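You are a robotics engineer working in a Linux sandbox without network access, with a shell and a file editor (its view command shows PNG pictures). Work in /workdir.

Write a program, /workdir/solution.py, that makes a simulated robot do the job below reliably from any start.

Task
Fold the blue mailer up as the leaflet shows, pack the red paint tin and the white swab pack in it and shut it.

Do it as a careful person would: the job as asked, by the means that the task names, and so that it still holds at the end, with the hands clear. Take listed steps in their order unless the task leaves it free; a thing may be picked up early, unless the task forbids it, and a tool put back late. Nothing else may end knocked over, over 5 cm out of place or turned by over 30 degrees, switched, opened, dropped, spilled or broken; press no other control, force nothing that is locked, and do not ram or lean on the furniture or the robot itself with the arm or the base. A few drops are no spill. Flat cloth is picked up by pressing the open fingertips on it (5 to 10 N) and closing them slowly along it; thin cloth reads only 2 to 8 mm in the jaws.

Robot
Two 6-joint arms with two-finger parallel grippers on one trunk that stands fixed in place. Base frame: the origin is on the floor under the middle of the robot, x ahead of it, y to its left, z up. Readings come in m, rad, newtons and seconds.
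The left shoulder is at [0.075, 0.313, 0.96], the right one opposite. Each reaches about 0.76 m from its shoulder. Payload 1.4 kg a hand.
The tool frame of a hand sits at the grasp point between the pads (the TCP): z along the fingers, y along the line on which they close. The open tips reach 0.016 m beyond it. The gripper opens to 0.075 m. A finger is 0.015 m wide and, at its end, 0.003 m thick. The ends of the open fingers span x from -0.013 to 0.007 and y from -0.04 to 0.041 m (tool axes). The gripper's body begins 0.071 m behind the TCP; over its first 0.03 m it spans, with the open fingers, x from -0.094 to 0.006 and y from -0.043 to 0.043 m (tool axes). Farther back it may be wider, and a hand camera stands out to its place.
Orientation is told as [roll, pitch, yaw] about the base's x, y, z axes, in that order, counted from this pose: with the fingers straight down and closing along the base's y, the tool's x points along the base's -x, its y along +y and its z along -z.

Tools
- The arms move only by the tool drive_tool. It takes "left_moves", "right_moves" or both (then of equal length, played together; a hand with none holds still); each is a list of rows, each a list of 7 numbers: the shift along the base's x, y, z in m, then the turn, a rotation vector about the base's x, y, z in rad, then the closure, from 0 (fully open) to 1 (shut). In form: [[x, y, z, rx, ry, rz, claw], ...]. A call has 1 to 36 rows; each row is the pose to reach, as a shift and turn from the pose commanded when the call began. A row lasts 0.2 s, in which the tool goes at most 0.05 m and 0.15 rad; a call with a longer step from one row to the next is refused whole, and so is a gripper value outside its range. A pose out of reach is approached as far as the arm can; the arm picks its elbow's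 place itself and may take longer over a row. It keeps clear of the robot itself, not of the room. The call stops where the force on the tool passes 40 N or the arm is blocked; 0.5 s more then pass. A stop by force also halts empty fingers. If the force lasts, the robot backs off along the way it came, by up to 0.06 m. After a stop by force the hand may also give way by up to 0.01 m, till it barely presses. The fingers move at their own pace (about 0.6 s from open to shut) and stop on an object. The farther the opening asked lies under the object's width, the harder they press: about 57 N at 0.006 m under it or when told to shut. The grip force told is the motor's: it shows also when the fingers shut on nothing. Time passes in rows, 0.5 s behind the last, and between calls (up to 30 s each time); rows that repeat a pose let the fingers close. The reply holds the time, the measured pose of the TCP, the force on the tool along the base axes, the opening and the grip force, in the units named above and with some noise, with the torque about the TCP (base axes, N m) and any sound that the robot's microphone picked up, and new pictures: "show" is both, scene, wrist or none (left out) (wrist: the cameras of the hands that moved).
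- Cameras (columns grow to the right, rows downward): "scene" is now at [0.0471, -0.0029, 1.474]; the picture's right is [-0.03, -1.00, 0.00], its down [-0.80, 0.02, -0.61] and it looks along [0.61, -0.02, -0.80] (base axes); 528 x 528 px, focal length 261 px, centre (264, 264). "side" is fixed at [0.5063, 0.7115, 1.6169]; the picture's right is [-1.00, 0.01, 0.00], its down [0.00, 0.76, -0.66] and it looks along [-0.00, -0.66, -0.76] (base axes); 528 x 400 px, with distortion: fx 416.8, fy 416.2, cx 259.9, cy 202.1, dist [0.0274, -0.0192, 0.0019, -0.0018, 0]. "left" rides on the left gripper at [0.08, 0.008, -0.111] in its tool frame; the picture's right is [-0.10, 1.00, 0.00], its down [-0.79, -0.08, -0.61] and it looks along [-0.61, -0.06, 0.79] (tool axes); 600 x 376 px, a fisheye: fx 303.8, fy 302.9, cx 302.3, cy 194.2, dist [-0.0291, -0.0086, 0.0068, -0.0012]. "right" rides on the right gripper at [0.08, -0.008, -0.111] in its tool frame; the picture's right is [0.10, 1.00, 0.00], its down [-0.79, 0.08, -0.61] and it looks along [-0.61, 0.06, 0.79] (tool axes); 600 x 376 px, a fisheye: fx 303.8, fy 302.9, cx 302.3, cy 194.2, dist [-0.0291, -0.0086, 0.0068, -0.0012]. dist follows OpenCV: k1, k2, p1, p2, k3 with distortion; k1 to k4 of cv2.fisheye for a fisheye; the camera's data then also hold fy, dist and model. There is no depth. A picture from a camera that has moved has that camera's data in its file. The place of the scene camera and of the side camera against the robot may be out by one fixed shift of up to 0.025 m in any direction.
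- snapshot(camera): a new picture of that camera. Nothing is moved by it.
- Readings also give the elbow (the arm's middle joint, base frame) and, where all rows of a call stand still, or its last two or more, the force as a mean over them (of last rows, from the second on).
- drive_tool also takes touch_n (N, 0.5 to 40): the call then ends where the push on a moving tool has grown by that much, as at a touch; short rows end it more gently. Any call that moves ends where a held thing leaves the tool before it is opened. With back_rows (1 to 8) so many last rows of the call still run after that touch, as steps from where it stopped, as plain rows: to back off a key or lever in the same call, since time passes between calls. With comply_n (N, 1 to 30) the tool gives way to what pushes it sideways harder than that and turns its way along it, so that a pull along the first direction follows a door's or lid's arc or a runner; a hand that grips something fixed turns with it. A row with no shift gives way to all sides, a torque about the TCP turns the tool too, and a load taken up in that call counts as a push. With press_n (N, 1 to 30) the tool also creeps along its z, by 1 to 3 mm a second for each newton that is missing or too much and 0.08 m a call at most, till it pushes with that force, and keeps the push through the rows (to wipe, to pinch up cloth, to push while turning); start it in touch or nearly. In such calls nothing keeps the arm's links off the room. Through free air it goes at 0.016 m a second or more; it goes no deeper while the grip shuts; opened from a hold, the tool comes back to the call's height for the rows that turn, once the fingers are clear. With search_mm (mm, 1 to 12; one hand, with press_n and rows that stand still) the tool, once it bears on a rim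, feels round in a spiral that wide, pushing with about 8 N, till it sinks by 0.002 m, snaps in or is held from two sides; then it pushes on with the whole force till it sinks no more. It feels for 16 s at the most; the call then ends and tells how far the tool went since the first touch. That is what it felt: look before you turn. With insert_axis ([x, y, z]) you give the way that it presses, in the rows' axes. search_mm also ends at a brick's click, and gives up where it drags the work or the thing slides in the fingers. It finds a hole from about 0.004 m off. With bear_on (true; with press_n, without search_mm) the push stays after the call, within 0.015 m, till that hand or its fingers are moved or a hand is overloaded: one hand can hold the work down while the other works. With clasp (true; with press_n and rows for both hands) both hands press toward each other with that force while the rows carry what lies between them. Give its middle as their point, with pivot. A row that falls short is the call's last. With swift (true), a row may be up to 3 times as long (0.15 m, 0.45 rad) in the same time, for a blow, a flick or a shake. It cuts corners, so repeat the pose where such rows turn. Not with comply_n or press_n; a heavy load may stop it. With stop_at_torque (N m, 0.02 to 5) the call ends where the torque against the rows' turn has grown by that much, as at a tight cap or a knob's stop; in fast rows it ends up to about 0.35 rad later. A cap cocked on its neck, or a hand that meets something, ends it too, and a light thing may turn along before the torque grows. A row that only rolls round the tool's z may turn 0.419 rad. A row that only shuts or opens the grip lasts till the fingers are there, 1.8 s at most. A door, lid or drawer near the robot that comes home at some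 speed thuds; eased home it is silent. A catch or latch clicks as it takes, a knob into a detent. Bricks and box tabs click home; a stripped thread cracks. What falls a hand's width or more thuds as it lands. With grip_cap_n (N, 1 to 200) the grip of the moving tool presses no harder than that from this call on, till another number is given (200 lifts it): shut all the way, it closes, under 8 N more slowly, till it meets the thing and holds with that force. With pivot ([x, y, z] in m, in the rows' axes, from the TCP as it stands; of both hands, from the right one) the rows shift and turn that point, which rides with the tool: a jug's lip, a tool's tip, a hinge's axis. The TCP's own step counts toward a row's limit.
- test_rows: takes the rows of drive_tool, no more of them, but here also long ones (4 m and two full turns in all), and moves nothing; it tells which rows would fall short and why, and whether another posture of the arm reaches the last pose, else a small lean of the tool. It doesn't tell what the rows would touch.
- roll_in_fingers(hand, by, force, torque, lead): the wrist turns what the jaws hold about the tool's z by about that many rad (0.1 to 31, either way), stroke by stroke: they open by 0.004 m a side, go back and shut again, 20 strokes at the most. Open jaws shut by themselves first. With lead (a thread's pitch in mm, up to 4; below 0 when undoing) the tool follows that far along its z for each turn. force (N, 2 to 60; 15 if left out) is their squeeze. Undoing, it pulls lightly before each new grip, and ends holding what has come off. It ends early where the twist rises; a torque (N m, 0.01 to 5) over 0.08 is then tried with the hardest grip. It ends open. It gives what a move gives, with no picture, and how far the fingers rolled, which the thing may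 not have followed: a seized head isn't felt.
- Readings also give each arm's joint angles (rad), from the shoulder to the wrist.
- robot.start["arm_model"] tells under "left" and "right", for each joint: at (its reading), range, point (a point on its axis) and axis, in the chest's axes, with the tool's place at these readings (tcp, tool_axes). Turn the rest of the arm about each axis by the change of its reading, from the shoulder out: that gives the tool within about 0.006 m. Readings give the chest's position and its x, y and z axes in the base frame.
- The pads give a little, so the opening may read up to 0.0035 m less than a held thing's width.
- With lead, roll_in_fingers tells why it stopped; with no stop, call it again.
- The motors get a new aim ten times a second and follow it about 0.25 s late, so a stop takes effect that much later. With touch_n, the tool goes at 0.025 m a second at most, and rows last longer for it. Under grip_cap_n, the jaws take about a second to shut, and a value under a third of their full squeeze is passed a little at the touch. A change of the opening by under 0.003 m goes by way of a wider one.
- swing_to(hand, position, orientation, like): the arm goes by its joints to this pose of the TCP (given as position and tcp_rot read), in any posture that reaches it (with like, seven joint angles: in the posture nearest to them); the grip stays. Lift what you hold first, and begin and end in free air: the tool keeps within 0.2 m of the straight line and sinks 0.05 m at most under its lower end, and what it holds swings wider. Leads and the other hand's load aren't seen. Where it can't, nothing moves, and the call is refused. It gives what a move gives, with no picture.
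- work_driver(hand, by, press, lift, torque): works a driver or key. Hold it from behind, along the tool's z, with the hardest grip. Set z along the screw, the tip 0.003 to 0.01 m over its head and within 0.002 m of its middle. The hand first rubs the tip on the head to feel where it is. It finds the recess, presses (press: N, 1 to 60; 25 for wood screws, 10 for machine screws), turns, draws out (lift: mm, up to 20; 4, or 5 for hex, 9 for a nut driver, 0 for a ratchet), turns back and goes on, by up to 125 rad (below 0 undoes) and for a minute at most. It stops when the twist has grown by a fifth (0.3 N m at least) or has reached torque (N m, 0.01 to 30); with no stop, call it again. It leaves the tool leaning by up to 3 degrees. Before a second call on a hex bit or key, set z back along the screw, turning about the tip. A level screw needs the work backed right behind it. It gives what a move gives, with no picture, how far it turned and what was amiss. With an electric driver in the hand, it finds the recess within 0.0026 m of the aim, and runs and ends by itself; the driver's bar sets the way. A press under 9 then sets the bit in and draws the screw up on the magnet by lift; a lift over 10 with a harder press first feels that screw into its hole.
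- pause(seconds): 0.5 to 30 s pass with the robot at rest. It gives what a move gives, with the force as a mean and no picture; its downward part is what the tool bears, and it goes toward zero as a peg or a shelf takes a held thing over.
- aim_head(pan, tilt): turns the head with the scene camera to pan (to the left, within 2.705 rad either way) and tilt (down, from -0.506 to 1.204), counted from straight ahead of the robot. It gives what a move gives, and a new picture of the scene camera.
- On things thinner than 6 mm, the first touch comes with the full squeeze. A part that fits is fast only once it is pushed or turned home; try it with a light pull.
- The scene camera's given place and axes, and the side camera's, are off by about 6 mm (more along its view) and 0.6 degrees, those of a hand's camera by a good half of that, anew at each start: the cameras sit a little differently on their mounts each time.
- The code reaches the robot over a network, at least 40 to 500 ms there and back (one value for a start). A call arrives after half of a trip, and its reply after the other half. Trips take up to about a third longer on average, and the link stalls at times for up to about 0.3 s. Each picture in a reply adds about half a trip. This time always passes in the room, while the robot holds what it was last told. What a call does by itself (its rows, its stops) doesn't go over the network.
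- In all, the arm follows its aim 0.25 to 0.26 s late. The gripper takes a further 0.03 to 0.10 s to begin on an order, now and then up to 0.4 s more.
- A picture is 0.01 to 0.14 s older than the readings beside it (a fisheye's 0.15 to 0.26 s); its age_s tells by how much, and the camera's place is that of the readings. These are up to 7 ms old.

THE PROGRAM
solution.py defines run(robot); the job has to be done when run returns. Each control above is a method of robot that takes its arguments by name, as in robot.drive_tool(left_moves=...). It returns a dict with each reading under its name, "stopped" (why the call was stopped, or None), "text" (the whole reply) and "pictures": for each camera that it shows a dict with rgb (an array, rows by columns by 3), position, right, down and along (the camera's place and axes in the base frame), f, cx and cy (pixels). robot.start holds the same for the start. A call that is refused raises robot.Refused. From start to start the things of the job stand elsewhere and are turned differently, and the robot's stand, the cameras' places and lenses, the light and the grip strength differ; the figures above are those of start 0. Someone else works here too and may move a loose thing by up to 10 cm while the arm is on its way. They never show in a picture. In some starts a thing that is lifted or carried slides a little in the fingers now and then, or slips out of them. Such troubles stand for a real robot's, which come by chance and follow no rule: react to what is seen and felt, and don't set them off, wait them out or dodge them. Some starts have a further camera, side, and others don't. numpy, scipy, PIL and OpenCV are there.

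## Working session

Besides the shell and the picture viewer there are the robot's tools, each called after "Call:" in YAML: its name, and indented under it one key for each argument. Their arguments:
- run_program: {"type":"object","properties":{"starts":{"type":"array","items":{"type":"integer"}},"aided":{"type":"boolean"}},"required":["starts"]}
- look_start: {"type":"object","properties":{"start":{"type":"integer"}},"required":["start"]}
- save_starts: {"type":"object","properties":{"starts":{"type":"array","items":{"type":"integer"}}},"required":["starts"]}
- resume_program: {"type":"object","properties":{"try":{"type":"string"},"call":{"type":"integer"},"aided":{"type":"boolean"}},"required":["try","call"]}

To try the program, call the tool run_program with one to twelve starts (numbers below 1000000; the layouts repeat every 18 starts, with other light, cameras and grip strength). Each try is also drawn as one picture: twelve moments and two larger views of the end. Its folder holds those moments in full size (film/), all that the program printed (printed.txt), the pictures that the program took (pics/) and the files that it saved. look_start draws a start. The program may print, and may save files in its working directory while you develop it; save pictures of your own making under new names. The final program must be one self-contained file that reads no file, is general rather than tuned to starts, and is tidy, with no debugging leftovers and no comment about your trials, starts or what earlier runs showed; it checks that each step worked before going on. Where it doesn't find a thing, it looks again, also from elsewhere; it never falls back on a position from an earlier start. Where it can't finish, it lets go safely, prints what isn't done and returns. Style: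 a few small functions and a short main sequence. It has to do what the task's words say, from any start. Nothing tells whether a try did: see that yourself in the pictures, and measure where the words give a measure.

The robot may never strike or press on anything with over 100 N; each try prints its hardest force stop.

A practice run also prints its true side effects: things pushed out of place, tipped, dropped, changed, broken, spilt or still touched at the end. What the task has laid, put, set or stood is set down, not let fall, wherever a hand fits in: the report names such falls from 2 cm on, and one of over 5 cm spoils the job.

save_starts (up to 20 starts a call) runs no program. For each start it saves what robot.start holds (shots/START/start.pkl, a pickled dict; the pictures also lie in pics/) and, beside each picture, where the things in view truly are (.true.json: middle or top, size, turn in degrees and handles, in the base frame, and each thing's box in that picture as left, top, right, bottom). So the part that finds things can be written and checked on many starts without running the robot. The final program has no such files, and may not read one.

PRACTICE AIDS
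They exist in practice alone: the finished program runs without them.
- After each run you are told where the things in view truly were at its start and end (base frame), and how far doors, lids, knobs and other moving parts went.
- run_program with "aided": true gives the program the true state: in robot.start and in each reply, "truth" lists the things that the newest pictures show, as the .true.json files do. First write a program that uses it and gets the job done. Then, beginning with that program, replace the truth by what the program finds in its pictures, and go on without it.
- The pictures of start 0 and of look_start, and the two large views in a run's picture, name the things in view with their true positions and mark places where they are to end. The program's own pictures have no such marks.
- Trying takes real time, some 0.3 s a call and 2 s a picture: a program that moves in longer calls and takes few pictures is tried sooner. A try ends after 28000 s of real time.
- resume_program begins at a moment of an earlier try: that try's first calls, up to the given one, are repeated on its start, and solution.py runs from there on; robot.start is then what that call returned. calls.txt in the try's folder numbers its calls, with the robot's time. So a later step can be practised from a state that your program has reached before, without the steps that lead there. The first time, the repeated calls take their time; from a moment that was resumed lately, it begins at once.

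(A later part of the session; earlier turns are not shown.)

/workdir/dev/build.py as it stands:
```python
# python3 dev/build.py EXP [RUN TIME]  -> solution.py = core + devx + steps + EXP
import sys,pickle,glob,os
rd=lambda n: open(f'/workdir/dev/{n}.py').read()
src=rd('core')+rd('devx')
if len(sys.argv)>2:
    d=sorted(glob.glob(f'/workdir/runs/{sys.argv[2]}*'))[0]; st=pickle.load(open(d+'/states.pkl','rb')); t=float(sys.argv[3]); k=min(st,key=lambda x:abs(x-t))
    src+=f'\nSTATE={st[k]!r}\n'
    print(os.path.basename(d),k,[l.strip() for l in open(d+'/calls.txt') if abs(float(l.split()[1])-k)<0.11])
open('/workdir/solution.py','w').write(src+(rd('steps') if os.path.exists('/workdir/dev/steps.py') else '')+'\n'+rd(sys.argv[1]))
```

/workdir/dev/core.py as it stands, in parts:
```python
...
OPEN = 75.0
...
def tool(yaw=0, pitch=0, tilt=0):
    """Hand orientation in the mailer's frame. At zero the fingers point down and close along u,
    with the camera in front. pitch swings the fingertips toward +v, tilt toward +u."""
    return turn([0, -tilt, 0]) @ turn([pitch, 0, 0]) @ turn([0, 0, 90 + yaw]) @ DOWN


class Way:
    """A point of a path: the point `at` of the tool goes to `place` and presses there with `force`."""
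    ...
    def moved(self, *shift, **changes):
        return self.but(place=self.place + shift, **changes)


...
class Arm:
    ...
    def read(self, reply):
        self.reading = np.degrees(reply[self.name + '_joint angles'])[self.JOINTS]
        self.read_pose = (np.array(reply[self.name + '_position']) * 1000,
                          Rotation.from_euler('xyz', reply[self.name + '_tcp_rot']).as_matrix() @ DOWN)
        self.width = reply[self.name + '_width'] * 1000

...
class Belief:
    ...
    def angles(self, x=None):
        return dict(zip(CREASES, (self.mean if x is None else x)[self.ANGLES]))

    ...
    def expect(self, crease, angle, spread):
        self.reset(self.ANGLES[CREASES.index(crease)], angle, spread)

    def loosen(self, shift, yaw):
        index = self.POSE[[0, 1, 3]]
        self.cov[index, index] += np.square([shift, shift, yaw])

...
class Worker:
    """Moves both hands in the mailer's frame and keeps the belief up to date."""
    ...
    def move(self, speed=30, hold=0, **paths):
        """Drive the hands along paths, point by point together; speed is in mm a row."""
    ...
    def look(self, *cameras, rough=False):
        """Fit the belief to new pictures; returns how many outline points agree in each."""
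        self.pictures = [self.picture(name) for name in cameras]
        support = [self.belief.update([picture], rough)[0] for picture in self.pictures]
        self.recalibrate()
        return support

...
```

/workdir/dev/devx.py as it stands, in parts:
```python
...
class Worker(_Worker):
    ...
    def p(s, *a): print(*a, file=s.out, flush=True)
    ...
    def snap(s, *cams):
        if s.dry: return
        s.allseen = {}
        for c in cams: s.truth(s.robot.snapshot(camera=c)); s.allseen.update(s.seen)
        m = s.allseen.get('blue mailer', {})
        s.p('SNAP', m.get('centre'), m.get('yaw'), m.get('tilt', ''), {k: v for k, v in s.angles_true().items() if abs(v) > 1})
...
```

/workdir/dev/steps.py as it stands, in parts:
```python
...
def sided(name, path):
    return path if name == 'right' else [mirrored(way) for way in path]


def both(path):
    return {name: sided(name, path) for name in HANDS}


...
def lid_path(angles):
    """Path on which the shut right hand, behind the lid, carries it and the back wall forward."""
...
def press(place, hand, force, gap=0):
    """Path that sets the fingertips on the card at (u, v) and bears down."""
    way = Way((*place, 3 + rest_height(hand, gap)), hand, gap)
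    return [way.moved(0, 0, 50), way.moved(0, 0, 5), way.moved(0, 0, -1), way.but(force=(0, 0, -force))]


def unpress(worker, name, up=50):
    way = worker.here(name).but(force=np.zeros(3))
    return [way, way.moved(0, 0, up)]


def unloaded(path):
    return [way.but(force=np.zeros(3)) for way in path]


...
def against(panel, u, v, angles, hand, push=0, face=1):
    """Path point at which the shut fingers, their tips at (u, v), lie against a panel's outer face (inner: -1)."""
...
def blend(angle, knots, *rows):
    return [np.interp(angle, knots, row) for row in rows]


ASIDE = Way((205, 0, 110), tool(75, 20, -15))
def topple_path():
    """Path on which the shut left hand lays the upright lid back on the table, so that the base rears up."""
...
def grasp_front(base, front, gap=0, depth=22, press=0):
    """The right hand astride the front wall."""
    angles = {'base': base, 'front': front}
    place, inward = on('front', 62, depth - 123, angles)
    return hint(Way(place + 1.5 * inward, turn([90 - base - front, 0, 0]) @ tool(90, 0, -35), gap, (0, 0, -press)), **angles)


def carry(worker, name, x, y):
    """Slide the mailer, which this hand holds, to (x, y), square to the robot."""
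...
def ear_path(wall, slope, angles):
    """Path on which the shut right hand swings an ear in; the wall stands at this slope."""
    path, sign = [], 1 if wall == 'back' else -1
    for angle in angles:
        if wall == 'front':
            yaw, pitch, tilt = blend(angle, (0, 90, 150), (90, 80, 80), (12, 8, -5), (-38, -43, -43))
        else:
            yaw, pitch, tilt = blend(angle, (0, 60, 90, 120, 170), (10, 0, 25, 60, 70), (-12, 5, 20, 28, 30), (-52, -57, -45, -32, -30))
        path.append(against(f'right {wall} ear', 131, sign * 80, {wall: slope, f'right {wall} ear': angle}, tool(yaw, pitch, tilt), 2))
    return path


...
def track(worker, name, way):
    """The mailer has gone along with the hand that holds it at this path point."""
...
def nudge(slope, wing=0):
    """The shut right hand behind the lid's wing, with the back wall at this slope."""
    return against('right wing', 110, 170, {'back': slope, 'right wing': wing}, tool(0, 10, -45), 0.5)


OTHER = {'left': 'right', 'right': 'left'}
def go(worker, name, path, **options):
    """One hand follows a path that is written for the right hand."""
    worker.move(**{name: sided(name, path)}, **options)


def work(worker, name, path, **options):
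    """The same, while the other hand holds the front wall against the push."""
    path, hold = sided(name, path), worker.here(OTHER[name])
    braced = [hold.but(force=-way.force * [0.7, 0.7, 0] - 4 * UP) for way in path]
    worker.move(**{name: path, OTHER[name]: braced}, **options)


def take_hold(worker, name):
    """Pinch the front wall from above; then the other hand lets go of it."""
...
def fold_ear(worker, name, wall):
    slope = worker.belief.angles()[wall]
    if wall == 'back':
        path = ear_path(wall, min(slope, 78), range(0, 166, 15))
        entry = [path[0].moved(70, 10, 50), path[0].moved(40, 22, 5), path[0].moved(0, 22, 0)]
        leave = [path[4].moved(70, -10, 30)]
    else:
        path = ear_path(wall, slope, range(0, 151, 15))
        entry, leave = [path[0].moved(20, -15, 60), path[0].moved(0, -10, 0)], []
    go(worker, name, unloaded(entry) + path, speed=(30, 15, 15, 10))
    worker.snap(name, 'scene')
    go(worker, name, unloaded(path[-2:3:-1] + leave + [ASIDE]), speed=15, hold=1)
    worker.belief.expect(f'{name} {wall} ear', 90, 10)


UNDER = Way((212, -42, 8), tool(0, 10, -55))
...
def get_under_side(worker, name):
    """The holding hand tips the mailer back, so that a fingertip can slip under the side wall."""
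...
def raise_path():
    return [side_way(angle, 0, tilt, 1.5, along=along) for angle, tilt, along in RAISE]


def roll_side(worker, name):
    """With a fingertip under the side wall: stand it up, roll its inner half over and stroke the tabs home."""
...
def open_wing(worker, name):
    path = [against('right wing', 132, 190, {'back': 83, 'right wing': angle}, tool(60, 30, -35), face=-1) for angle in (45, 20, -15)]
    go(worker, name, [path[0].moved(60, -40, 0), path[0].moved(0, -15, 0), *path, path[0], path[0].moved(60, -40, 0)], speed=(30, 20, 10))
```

View /workdir/start0/pics/000_scene.png

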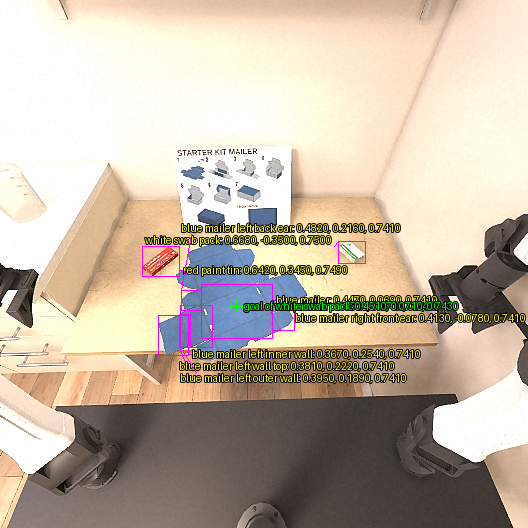

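```bash
cd /workdir; python3 - <<'E'
s=open('dev/steps.py').read()
s=s.replace("""yaw, pitch, tilt = blend(angle, (0, 60, 90, 120, 170), (10, 0, 25, 60, 70), (-12, 5, 20, 28, 30), (-52, -57, -45, -32, -30))
        path.append(against(f'right {wall} ear', 131,""","""yaw, pitch, tilt = blend(angle, (0, 30, 60, 90), (40, 40, 40, 60), (10, 20, 30, 30), (-50, -50, -38, -26))
        path.append(against(f'right {wall} ear', 132,""")
s=s.replace("""        path = ear_path(wall, min(slope, 78), range(0, 166, 15))
        entry = [path[0].moved(70, 10, 50), path[0].moved(40, 22, 5), path[0].moved(0, 22, 0)]""","""        path = ear_path(wall, min(slope, 73), range(0, 166, 15))
        entry = [path[0].moved(70, 10, 50), path[0].moved(40, 18, 5), path[0].moved(0, 18, 0)]""")
s+='''

def raise_back_wall(worker):
    """With a fingertip under the raised wing and then under the lid, bend the back wall well past upright."""
    first = Way((150, 190, 3), tool(0, 20, -55), at=(6, -3, 16))
    worker.move(speed=(30, 10, 4), left=press((-25, -10), tool(-90, 10, 5), 20),
                right=[first.moved(6, 0, 40), first.moved(2, 0, 7), first])
    worker.move(speed=6, right=[first.moved(-40, 0, 0), first.moved(-78, 0, 1, force=(-2, 0, 1))])
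    worker.move(speed=12, right=lid_path(range(20, 101, 10)))
    worker.snap('scene')
    worker.move(speed=15, right=unloaded(lid_path(range(90, 30, -10))))
    worker.belief.expect('back', 52, 10)
    worker.move(speed=(30, 30, 30, 10, 4), left=unpress(worker, 'left') + press((-152, 20), tool(0, 0, 38), 22))
    worker.move(speed=12, right=lid_path(range(50, 141, 10)))
    worker.snap('scene')
    path = unloaded(lid_path(range(130, 60, -10)))
    worker.move(speed=15, right=path)
    worker.move(right=[path[-1].moved(120, 10, 20), ASIDE], left=unpress(worker, 'left') + sided('left', [ASIDE]), hold=1)
    worker.belief.expect('back', 80, 8)
    worker.belief.loosen(5, 2)


def raise_front_wall(worker, name):
    """The other hand lays the lid back so that the base rears up; this one takes the front wall and stands it up."""
    belief, other = worker.belief, OTHER[name]
    worker.move(speed=(30, 15, 12), **{other: sided(name, topple_path()), name: sided(name, [Way((215, -40, 190), tool(70, 20, -25), OPEN)])})
    worker.move(**{other: unpress(worker, other) + sided(other, [Way((220, 110, 150), tool(60, 20, -20))])}, hold=1)
    belief.expect('back', 69, 6)
    belief.expect('base', 69, 6)
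    belief.loosen(6, 3)
    worker.look(name, 'scene', rough=True)
    base = belief.angles()['base']
    go(worker, name, [grasp_front(base, 0, OPEN, depth=-30), grasp_front(base, 0, OPEN)], speed=(30, 15))
    go(worker, name, [grasp_front(base, 0)], hold=2)
    go(worker, name, [grasp_front(tipped, front, press=2) for tipped, front in (
        (base - 10, 15), (base - 20, 35), (base - 30, 52), (20, 75), (10, 90), (0, 105), (0, 88))], speed=12)
    belief.expect('base', 0, 0.1)
    belief.expect('front', 88, 3)
    belief.expect('back', 68, 5)
    carry(worker, name, 350, 0)
    go(worker, other, [ASIDE], hold=1)


def straighten_back_wall(worker, name):
    """Push the back wall, which the folding has opened, upright again by the lid's flat wing."""
    path = [nudge(slope) for slope in (60, 75, 85, 95)]
    go(worker, name, unloaded([path[0].moved(90, 0, 30), path[0].moved(50, 10, 15)]) + path, speed=(30, 20, 20, 12))
    worker.snap('scene')
    go(worker, name, unloaded([path[1], path[0].moved(110, 0, 30)]), speed=(12, 20))
    worker.belief.expect('back', 82, 4)


def prebend_side(worker, name):
    """With a fingertip under the side wall: bend it up once, so that it stays raised, and come back under it."""
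    path = raise_path()
    low = path[0].moved(40, 0, 0)
    work(worker, name, path, speed=12)
    work(worker, name, unloaded(path[-2::-1] + [low, low.moved(0, 20, 70)]), speed=15)
    worker.belief.expect(name + ' outer', 41, 5)
    straighten_back_wall(worker, name)
    go(worker, name, unloaded([low.moved(0, 20, 70), UNDER.moved(35, -5, 5), UNDER.moved(0, 0, 2)]), speed=(30, 20, 12))
'''
open('dev/steps.py','w').write(s)
E
cat > dev/e21.py <<'E'
def run(robot):
    w=Worker(robot); B=w.belief
    if w.dry:
        B.expect('right wing',27,5); B.expect('back',82,1); w.move(**both([ASIDE]))
    raise_front_wall(w,'left')
    w.look('right','scene',rough=True)
    for name in ('right','left'):
        if name=='left': take_hold(w,'right'); B.loosen(3,1); w.look('left','scene')
        for wall in ('back','front'):
            fold_ear(w,name,wall)
        B.expect('back',68,6); B.loosen(4,2); w.look(name,'scene',rough=True)
        carry(w,OTHER[name],350,0)
E
python3 dev/build.py e21 036 114.3; python3 dev/dry.py 10 c x=350
```

```text
036_start10 114.3 ['64 114.3 s drive_tool']
time 88
leg 11 {'r': [45, 228, 7]} {} [r body/tuck -1]
leg 12 {'r': [45, 228, 57]} {} [r body/tuck 4]
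leg 16 {'l': [-62, 2, 151]} {'base': 69, 'front': 0} [l tip/front -8] [l finger/front -10]
leg 17 {'l': [-62, -13, 143]} {'base': 59, 'front': 15} [l tip/front -8] [l finger/front -9]
leg 81 {'l': [-132, 103, 14]} {} [l body/left wing 1]
leg 82 {'l': [-132, 85, 14]} {'back': 68, 'left back ear': 0} [l body/left wing 0]
leg 93 {'l': [-61, 53, 27]} {'back': 68, 'left back ear': 165} [hands 44]
```

Call:
resume_program:
  try: "036_start10"
  call: 64
  aided: true

```text
start 10: the program ran to its end; ended at 225 s after 41 calls; force stops 0; side effects: kit box front is still touched; picture: runs/053_start10/film.png
truly, at the start (base frame, m): blue mailer middle [0.344, -0.004, 0.741], turned -76.0 degrees; red paint tin middle [0.382, 0.308, 0.749], turned 156.0 degrees; blue mailer inside top [0.348, -0.003, 0.743], turned -76.0 degrees; white swab pack middle [0.27, -0.332, 0.75], turned -10.0 degrees; blue mailer right wall top middle [0.385, -0.166, 0.741], turned to 0.0 degrees (shut 90.0, open 0.0); blue mailer right inner wall middle [0.394, -0.2, 0.741], turned to 0.0 degrees (shut 90.0, open 0.0); blue mailer right outer wall middle [0.376, -0.131, 0.741], turned to -0.0 degrees (shut 90.0, open 0.0); blue mailer right front ear middle [0.287, -0.144, 0.741], turned to -0.0 degrees (shut 90.0, open 0.0); blue mailer right back ear middle [0.461, -0.1, 0.741], turned to 0.0 degrees (shut 90.0, open 0.0); blue mailer left front ear middle [0.227, 0.091, 0.741], turned to -0.0 degrees (shut 90.0, open 0.0); blue mailer left outer wall middle [0.312, 0.123, 0.741], turned to -0.0 degrees (shut 90.0, open 0.0); blue mailer left wall top middle [0.303, 0.157, 0.741], turned to 0.0 degrees (shut 90.0, open 0.0); blue mailer front wall middle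 [0.256, -0.027, 0.741], turned to 0.0 degrees (shut 90.0, open 0.0); blue mailer left inner wall middle [0.294, 0.192, 0.741], turned to 0.0 degrees (shut 90.0, open 0.0); blue mailer left back ear middle [0.402, 0.135, 0.741], turned to 0.0 degrees (shut 90.0, open 0.0); blue mailer back wall middle [0.433, 0.018, 0.741], turned to -0.0 degrees (shut 90.0, open 0.0)
truly, at the end (base frame, m): blue mailer middle [0.343, 0.001, 0.742], turned -91.0 degrees; red paint tin middle [0.382, 0.308, 0.749], turned 156.0 degrees; blue mailer inside top [0.347, 0.001, 0.744], turned -91.0 degrees; white swab pack middle [0.27, -0.332, 0.75], turned -10.0 degrees; blue mailer right front ear middle [0.307, -0.094, 0.775], turned to 88.7 degrees (shut 90.0, open 0.0); blue mailer front wall middle [0.283, 0.002, 0.775], turned to 87.7 degrees (shut 90.0, open 0.0); blue mailer right outer wall middle [0.34, -0.13, 0.742], turned to 0.2 degrees (shut 90.0, open 0.0); blue mailer right back ear middle [0.388, -0.095, 0.78], turned to 90.1 degrees (shut 90.0, open 0.0); blue mailer left inner wall middle [0.346, 0.203, 0.743], turned to -0.0 degrees (shut 90.0, open 0.0); blue mailer right wall top middle [0.34, -0.166, 0.742], turned to 0.0 degrees (shut 90.0, open 0.0); blue mailer left wall top middle [0.346, 0.167, 0.742], turned to 1.1 degrees (shut 90.0, open 0.0); blue mailer left outer wall middle [0.345, 0.132, 0.742], turned to 0.2 degrees (shut 90.0, open 0.0); blue mailer left front ear middle [0.311, 0.097, 0.775], turned to 89.1 degrees (shut 90.0, open 0.0); blue mailer left back ear middle [0.391, 0.094, 0.78], turned to 91.1 degrees (shut 90.0, open 0.0); blue mailer left lid wing middle [0.451, 0.11, 0.855], turned to 0.1 degrees (shut 90.0, open 0.0); blue mailer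 back wall middle [0.414, -0.001, 0.772], turned to 68.0 degrees (shut 90.0, open 0.0)
truly, parts that move: blue mailer right wall top turns from 90 (shut) to 0 (open) degrees: 0 at the start, 0 to 0 on the way, 0 at the end; blue mailer right inner wall turns from 90 (shut) to 0 (open) degrees: 0 at the start, 0 to 0 on the way, 0 at the end; blue mailer right outer wall turns from 90 (shut) to 0 (open) degrees: -0 at the start, -0 to 0.4 on the way, 0.2 at the end; blue mailer right front ear turns from 90 (shut) to 0 (open) degrees: -0 at the start, -0 to 162 on the way, 88.7 at the end; blue mailer right back ear turns from 90 (shut) to 0 (open) degrees: 0 at the start, -19.9 to 164.2 on the way, 90.1 at the end; blue mailer left front ear turns from 90 (shut) to 0 (open) degrees: -0 at the start, -0 to 163.1 on the way, 89.1 at the end; blue mailer left outer wall turns from 90 (shut) to 0 (open) degrees: -0 at the start, -0.1 to 0.6 on the way, 0.2 at the end; blue mailer left wall top turns from 90 (shut) to 0 (open) degrees: 0 at the start, 0 to 1.2 on the way, 1.1 at the end
```

```bash
cd /workdir; cat $(ls -d runs/* | tail -1)/out.txt | cut -c1-230; python3 dev/mon.py last 5 0.6 all
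```

```text
t=122.2 r at [ 46.1 226.    7.1] err [ 1.1 -2.1  0.3] F [ 0.6  0.5 -6.4] w0.0 
t=122.2 l at [-216.   -40.1  191.3] err [-1.   0.   1.4] F [-1.6 -0.4  1.1] w74.7 
t=125.9 r at [220.9 109.3 149.5] err [ 0.9 -0.9 -0.7] F [ 1.  -2.3 -0. ] w0.0 
LOOK ('left', 'scene') [248, 206] [300.7   5.5 741.4 -85.2] true [0.332, 0.007, 0.797] -85.0 back=68/? lbe=-7/-0.3 rbe=-6/-0.3 rw=20/26.7 base=70/69
t=131.6 l at [-63.4   2.9 148.5] err [-1.4 -0.4 -2.9] F [ 0.4 -0.1 -3. ] w74.7 
t=133.8 l at [-63.4   2.4 147.3] err [-1.3 -0.8 -4.1] F [-1.1  0.9 -1. ] w2.4 
t=138.2 l at [-62.1 -58.8  43.3] err [-0.1  1.7 -0.2] F [-0.7 -1.3 -1.1] w2.4 
t=140.1 l at [-57.3  -9.5  41.6] err [ 0.  -3.  -1.8] F [ 0.7  0.5 -0.9] w2.4 
t=142.0 r at [205.3   1.5 110. ] err [ 0.4  1.2 -0.2] F [-0.1 -2.3 -1.3] w0.0 
LOOK ('right', 'scene') [103, 247] [345.8  -1.3 741.2 -90.6] true [0.337, -0.003, 0.742] -91.0 front=88/87.0 back=69/? lbe=-8/-4.4 rbe=-6/-4.5 rw=21/26.7
t=152.9 r at [84.3 33.  37.1] err [ 23.5 -19.4  10.4] F [-1.8  1.9 -1. ] w0.0 
t=155.1 r at [62.1 57.9 30.3] err [1.4 5.4 3.5] F [-1.3  2.7 -0.7] w0.0 
SNAP [0.338, -0.003, 0.742] -91.0 1 {'right back ear': 164.1, 'left front ear': 1.2, 'back': 66.0, 'front': 87.0, 'right wing': 26.7, 'left top': 1.1, 'left back ear': -4.5}
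t=162.7 r at [204.5   1.6 112. ] err [-0.4  1.4  1.8] F [ 0.1 -0.3  0.6] w0.0 
t=168.7 r at [ 67.  -39.7  21.4] err [ 1.2 -3.6 -2.3] F [-1.2  1.4 -0.6] w0.0 
SNAP [0.346, 0.004, 0.742] -89.0 0 {'right front ear': 161.7, 'left front ear': 1.2, 'front': 87.3, 'right back ear': 90.2, 'left top': 1.1, 'left back ear': -4.5, 'back': 66.9}
t=174.2 r at [204.6   0.6 111.2] err [-0.3  0.3  1. ] F [0.9 0.7 1.6] w0.0 
LOOK ('right', 'scene') [130, 218] [353.8   5.2 741.4 -90. ] true [0.346, 0.004, 0.742] -90.0 front=87/87.3 back=69/66.9 lbe=-8/-4.5 rfe=87/88.8 rbe=91/? rw=21/26.7
t=178.4 l at [-53.2 -65.4  41.5] err [-0.9  3.1 -2. ] F [-0.  -0.6 -1.9] w2.4 
t=181.8 r at [ 63.  -60.8  41.7] err [ 1.2 -2.1 -1.9] F [ 0.5 -0.9 -1.7] w29.8 
t=183.7 r at [ 63.  -60.4  41.2] err [ 1.1 -1.6 -2.5] F [-1.4  0.4 -1.4] w2.6 
t=185.1 l at [-58.9 -62.8  40.8] err [-1.4  1.9 -2.6] F [-0.4 -1.2  0.5] w30.4 
t=188.8 l at [-205.7   -1.6  109. ] err [-0.6 -1.5 -0.9] F [-0.2 -0.7 -0.4] w0.0 
LOOK ('left', 'scene') [115, 244] [351.3  -3.3 741.4 -89.2] true [0.342, -0.003, 0.742] -90.0 front=87/88.7 back=68/67.2 lbe=-7/-4.5 rfe=87/88.7 rbe=92/90.1 rw=22/?
t=198.9 l at [-81.1  34.7  36.5] err [-20.3 -18.1   9.8] F [ 2.5  1.4 -1. ] w0.0 
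t=201.1 l at [-61.8  57.8  29.4] err [-1.   5.   2.7] F [ 2.4  3.3 -2. ] w0.0 
SNAP [0.343, -0.005, 0.742] -90.0 0 {'left back ear': 165.4, 'right front ear': 88.7, 'back': 66.7, 'front': 88.8, 'right back ear': 90.1, 'left top': 1.1, 'left front ear': 1.1}
t=208.8 l at [-205.6   -0.4  110.1] err [-0.5 -0.3  0.2] F [-0.5 -0.5  1.8] w0.0 
t=215.0 l at [-65.9 -41.5  22.3] err [ 0.1 -4.8 -1.3] F [ 1.9 -0.7 -0.9] w0.0 
SNAP [0.348, -0.007, 0.742] -92.0 0 {'left front ear': 162.9, 'right front ear': 88.7, 'front': 88.4, 'left back ear': 91.2, 'left top': 1.1, 'right back ear': 90.1, 'back': 67.8}
t=220.5 l at [-205.4    0.2  110.2] err [-0.3  0.3  0.3] F [-0.5  0.1  1.9] w0.0 
LOOK ('left', 'scene') [126, 243] [356.6  -6.6 741.5 -90.6] true [0.348, -0.007, 0.742] -92.0 front=87/88.4 back=67/67.8 lfe=87/89.2 lbe=93/91.2 rfe=86/88.7 rbe=92/90.1 rw=22/?
t=224.4 r at [ 51.2 -66.2  42.3] err [ 1.2  4.3 -1.5] F [-1.2 -0.8  0.9] w2.5 
```

View /workdir/pics/a.png

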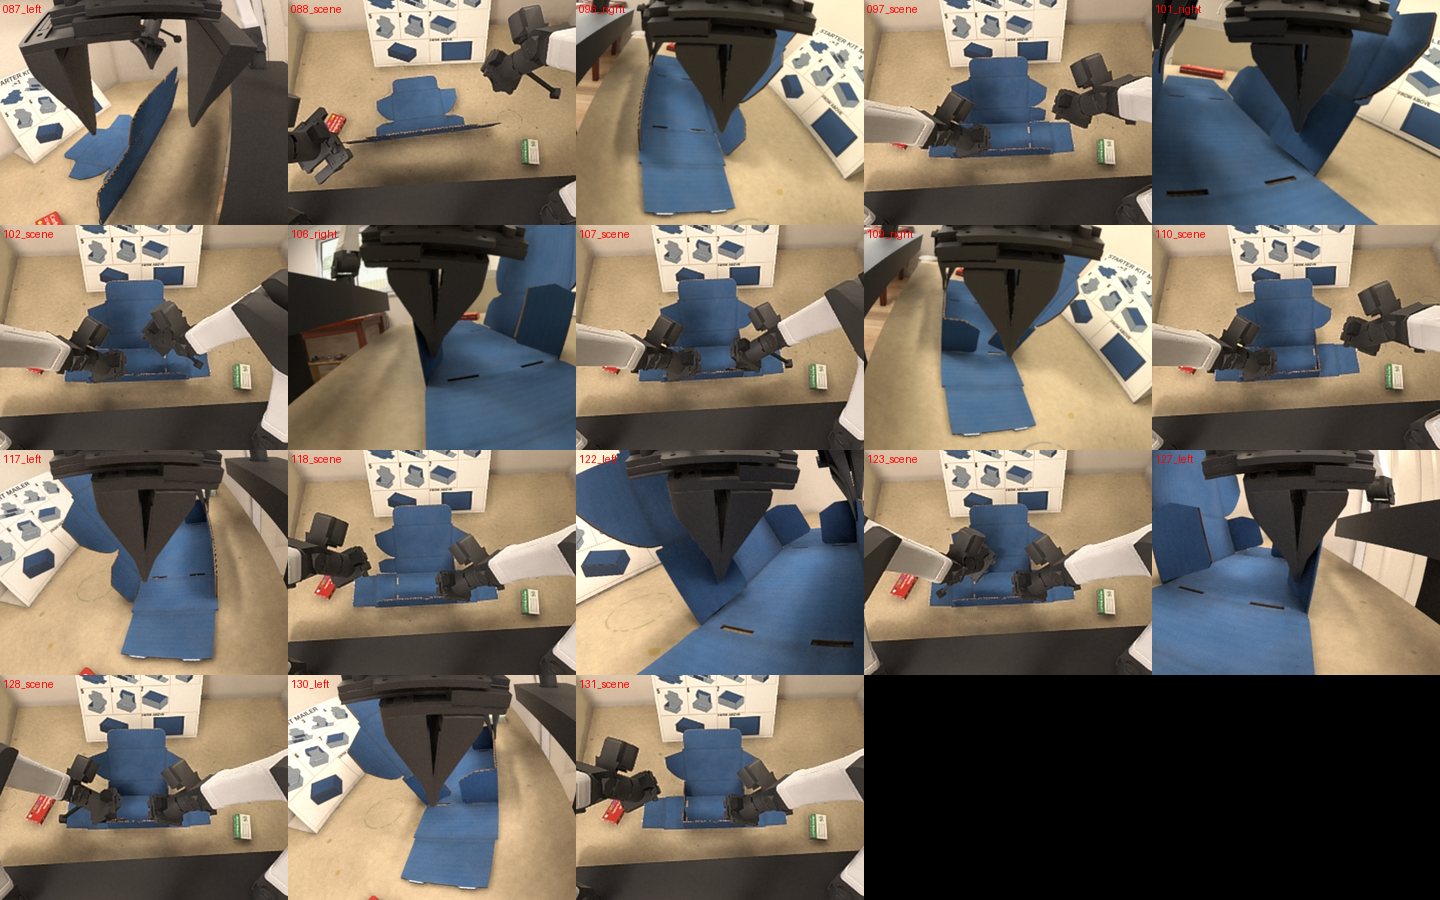

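```bash
cd /workdir; cat > dev/e22.py <<'E'
def run(robot):
    w=Worker(robot); B=w.belief
    if w.dry:
        for k,a in {'back':68,'front':88,'left front ear':90,'left back ear':90,'right front ear':90,'right back ear':90,'right wing':27}.items(): B.expect(k,a,1)
        w.move(left=sided('left',[ASIDE]), right=[grasp_front(0,91)])
    go(w,'right',[grasp_front(0,91,press=4)],speed=6); track(w,'right',grasp_front(0,91))
    for name in ('left','right'):
        if name=='right':
            take_hold(w,'left'); carry(w,'left',350,0); w.look('right','scene')
            open_wing(w,'right'); B.expect('right wing',10,8)
        get_under_side(w,name)
        if name=='left': prebend_side(w,name)
        w.p('CLICKED',roll_side(w,name))
        for k,a in {' outer':90,' top':82,' inner':97}.items(): B.expect(name+k,a,3)
        B.loosen(3,1); w.look(name,'scene')
E
python3 dev/build.py e22 053 224.4; python3 dev/dry.py 10 c x=350
```

```text
053_start10 224.4 ['105 224.4 s drive_tool']
time 130
leg 3 {'l': [-257, -52, 48]} {} [l plate 11]
leg 4 {'r': [62, -37, 81], 'l': [-257, -52, 38]} {} [l plate 11]
leg 5 {'l': [-247, -47, 8]} {} [l plate 13]
leg 7 {'r': [62, -58, 43], 'l': [-210, -30, 27]} {'left outer': 20, 'left top': 0} [l tip/left inner -8]
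leg 41 {'l': [-58, -5, 56], 'r': [62, -58, 44]} {} [l finger/left inner -13] [l body/left inner -1]
leg 45 {'l': [-94, -5, 45], 'r': [62, -58, 44]} {} [l tip/left front ear -6]
leg 46 {'l': [-94, -5, 17], 'r': [62, -58, 44]} {} [l tip/left front ear -8] [l finger/left front ear -13]
leg 47 {'l': [-85, -5, 17], 'r': [62, -58, 44]} {} [l tip/left front ear -12] [l finger/left front ear -9]
leg 48 {'l': [-85, -5, 45], 'r': [62, -58, 44]} {} [l tip/left front ear -12] [l finger/left front ear -10]
leg 49 {'l': [-94, -5, 45], 'r': [62, -58, 44]} {} [l tip/left front ear -6]
leg 50 {'l': [-94, -5, 17], 'r': [62, -58, 44]} {} [l tip/left front ear -8] [l finger/left front ear -13]
leg 51 {'l': [-85, -5, 17], 'r': [62, -58, 44]} {} [l tip/left front ear -12] [l finger/left front ear -9]
leg 52 {'l': [-85, -5, 45], 'r': [62, -58, 44]} {} [l tip/left front ear -12] [l finger/left front ear -10]
leg 53 {'l': [-94, -5, 45], 'r': [62, -58, 44]} {} [l tip/left front ear -6]
leg 54 {'l': [-94, -5, 17], 'r': [62, -58, 44]} {} [l tip/left front ear -8] [l finger/left front ear -13]
leg 55 {'l': [-85, -5, 17], 'r': [62, -58, 44]} {} [l tip/left front ear -12] [l finger/left front ear -9]
leg 56 {'l': [-85, -5, 45], 'r': [62, -58, 44]} {} [l tip/left front ear -12] [l finger/left front ear -10]
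leg 57 {'l': [-80, -5, 22], 'r': [62, -58, 44]} {} [l tip/left front ear -12] [l finger/left front ear -12]
leg 76 {'r': [257, -52, 48]} {} [r plate 11]
leg 77 {'l': [-62, -38, 81], 'r': [257, -52, 38]} {} [r plate 11]
leg 78 {'r': [247, -47, 8]} {} [r plate 13]
leg 80 {'l': [-62, -59, 43], 'r': [210, -30, 27]} {'right outer': 20, 'right top': 0} [r tip/right inner -8]
leg 92 {'r': [58, -5, 56], 'l': [-62, -59, 43]} {} [r tip/right outer -4] [r tip/right top -4]
leg 96 {'r': [94, -5, 45], 'l': [-62, -59, 43]} {} [r tip/right front ear -6]
leg 97 {'r': [94, -5, 17], 'l': [-62, -59, 43]} {} [r tip/right front ear -8] [r finger/right front ear -13]
leg 98 {'r': [85, -5, 17], 'l': [-62, -59, 43]} {} [r tip/right front ear -12] [r finger/right front ear -9]
leg 99 {'r': [85, -5, 45], 'l': [-62, -59, 43]} {} [r tip/right front ear -12] [r finger/right front ear -10]
leg 100 {'r': [94, -5, 45], 'l': [-62, -59, 43]} {} [r tip/right front ear -6]
leg 101 {'r': [94, -5, 17], 'l': [-62, -59, 43]} {} [r tip/right front ear -8] [r finger/right front ear -13]
leg 102 {'r': [85, -5, 17], 'l': [-62, -59, 43]} {} [r tip/right front ear -12] [r finger/right front ear -9]
leg 103 {'r': [85, -5, 45], 'l': [-62, -59, 43]} {} [r tip/right front ear -12] [r finger/right front ear -10]
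leg 104 {'r': [94, -5, 45], 'l': [-62, -59, 43]} {} [r tip/right front ear -6]
leg 105 {'r': [94, -5, 17], 'l': [-62, -59, 43]} {} [r tip/right front ear -8] [r finger/right front ear -13]
leg 106 {'r': [85, -5, 17], 'l': [-62, -59, 43]} {} [r tip/right front ear -12] [r finger/right front ear -9]
leg 107 {'r': [85, -5, 45], 'l': [-62, -59, 43]} {} [r tip/right front ear -12] [r finger/right front ear -10]
leg 108 {'r': [80, -5, 22], 'l': [-62, -59, 43]} {} [r tip/right front ear -12] [r finger/right front ear -12]
```

Call:
resume_program:
  try: "053_start10"
  call: 105
  aided: true

```text
start 10: the program ran to its end; ended at 388 s after 79 calls; force stops 0; side effects: kit box front is still touched; picture: runs/054_start10/film.png
truly, at the start (base frame, m): blue mailer middle [0.344, -0.004, 0.741], turned -76.0 degrees; red paint tin middle [0.382, 0.308, 0.749], turned 156.0 degrees; blue mailer inside top [0.348, -0.003, 0.743], turned -76.0 degrees; white swab pack middle [0.27, -0.332, 0.75], turned -10.0 degrees; blue mailer right wall top middle [0.385, -0.166, 0.741], turned to 0.0 degrees (shut 90.0, open 0.0); blue mailer right inner wall middle [0.394, -0.2, 0.741], turned to 0.0 degrees (shut 90.0, open 0.0); blue mailer right outer wall middle [0.376, -0.131, 0.741], turned to -0.0 degrees (shut 90.0, open 0.0); blue mailer right front ear middle [0.287, -0.144, 0.741], turned to -0.0 degrees (shut 90.0, open 0.0); blue mailer right back ear middle [0.461, -0.1, 0.741], turned to 0.0 degrees (shut 90.0, open 0.0); blue mailer left front ear middle [0.227, 0.091, 0.741], turned to -0.0 degrees (shut 90.0, open 0.0); blue mailer left outer wall middle [0.312, 0.123, 0.741], turned to -0.0 degrees (shut 90.0, open 0.0); blue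 mailer left wall top middle [0.303, 0.157, 0.741], turned to 0.0 degrees (shut 90.0, open 0.0); blue mailer front wall middle [0.256, -0.027, 0.741], turned to 0.0 degrees (shut 90.0, open 0.0); blue mailer left inner wall middle [0.294, 0.192, 0.741], turned to 0.0 degrees (shut 90.0, open 0.0); blue mailer left back ear middle [0.402, 0.135, 0.741], turned to 0.0 degrees (shut 90.0, open 0.0); blue mailer back wall middle [0.433, 0.018, 0.741], turned to -0.0 degrees (shut 90.0, open 0.0)
truly, at the end (base frame, m): blue mailer middle [0.361, 0.009, 0.741], turned -89.0 degrees; red paint tin middle [0.382, 0.308, 0.749], turned 156.0 degrees; blue mailer inside top [0.365, 0.009, 0.743], turned -89.0 degrees; white swab pack middle [0.27, -0.332, 0.75], turned -10.0 degrees; blue mailer left front ear middle [0.325, 0.104, 0.774], turned to 89.0 degrees (shut 90.0, open 0.0); blue mailer front wall middle [0.3, 0.008, 0.774], turned to 85.9 degrees (shut 90.0, open 0.0); blue mailer right inner wall middle [0.363, -0.147, 0.827], turned to 1.4 degrees (shut 90.0, open 0.0); blue mailer left outer wall middle [0.359, 0.128, 0.767], turned to 51.0 degrees (shut 90.0, open 0.0); blue mailer left inner wall middle [0.359, 0.136, 0.828], turned to 23.3 degrees (shut 90.0, open 0.0); blue mailer left wall top middle [0.359, 0.148, 0.796], turned to 38.1 degrees (shut 90.0, open 0.0); blue mailer right wall top middle [0.363, -0.132, 0.795], turned to 12.2 degrees (shut 90.0, open 0.0); blue mailer left back ear middle [0.402, 0.105, 0.779], turned to 88.4 degrees (shut 90.0, open 0.0); blue mailer right outer wall middle [0.363, -0.11, 0.767], turned to 51.1 degrees (shut 90.0, open 0.0); blue mailer back wall middle [0.429, 0.01, 0.773], turned to 74.1 degrees (shut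 90.0, open 0.0); blue mailer right lid wing middle [0.448, -0.1, 0.862], turned to 20.4 degrees (shut 90.0, open 0.0); blue mailer right front ear middle [0.327, -0.086, 0.774], turned to 90.0 degrees (shut 90.0, open 0.0)
truly, parts that move: blue mailer right wall top turns from 90 (shut) to 0 (open) degrees: 0 at the start, 0 to 29.2 on the way, 12.2 at the end; blue mailer right inner wall turns from 90 (shut) to 0 (open) degrees: 0 at the start, 0 to 10.7 on the way, 1.4 at the end; blue mailer right outer wall turns from 90 (shut) to 0 (open) degrees: -0 at the start, -0 to 93.3 on the way, 51.1 at the end; blue mailer right front ear turns from 90 (shut) to 0 (open) degrees: -0 at the start, -0 to 162 on the way, 90 at the end; blue mailer right back ear turns from 90 (shut) to 0 (open) degrees: 0 at the start, -7.4 to 164.2 on the way, 91.9 at the end; blue mailer left front ear turns from 90 (shut) to 0 (open) degrees: -0 at the start, -0 to 163.1 on the way, 89 at the end; blue mailer left outer wall turns from 90 (shut) to 0 (open) degrees: -0 at the start, -0 to 91 on the way, 51 at the end; blue mailer left wall top turns from 90 (shut) to 0 (open) degrees: 0 at the start, 0 to 73.8 on the way, 38.1 at the end
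```

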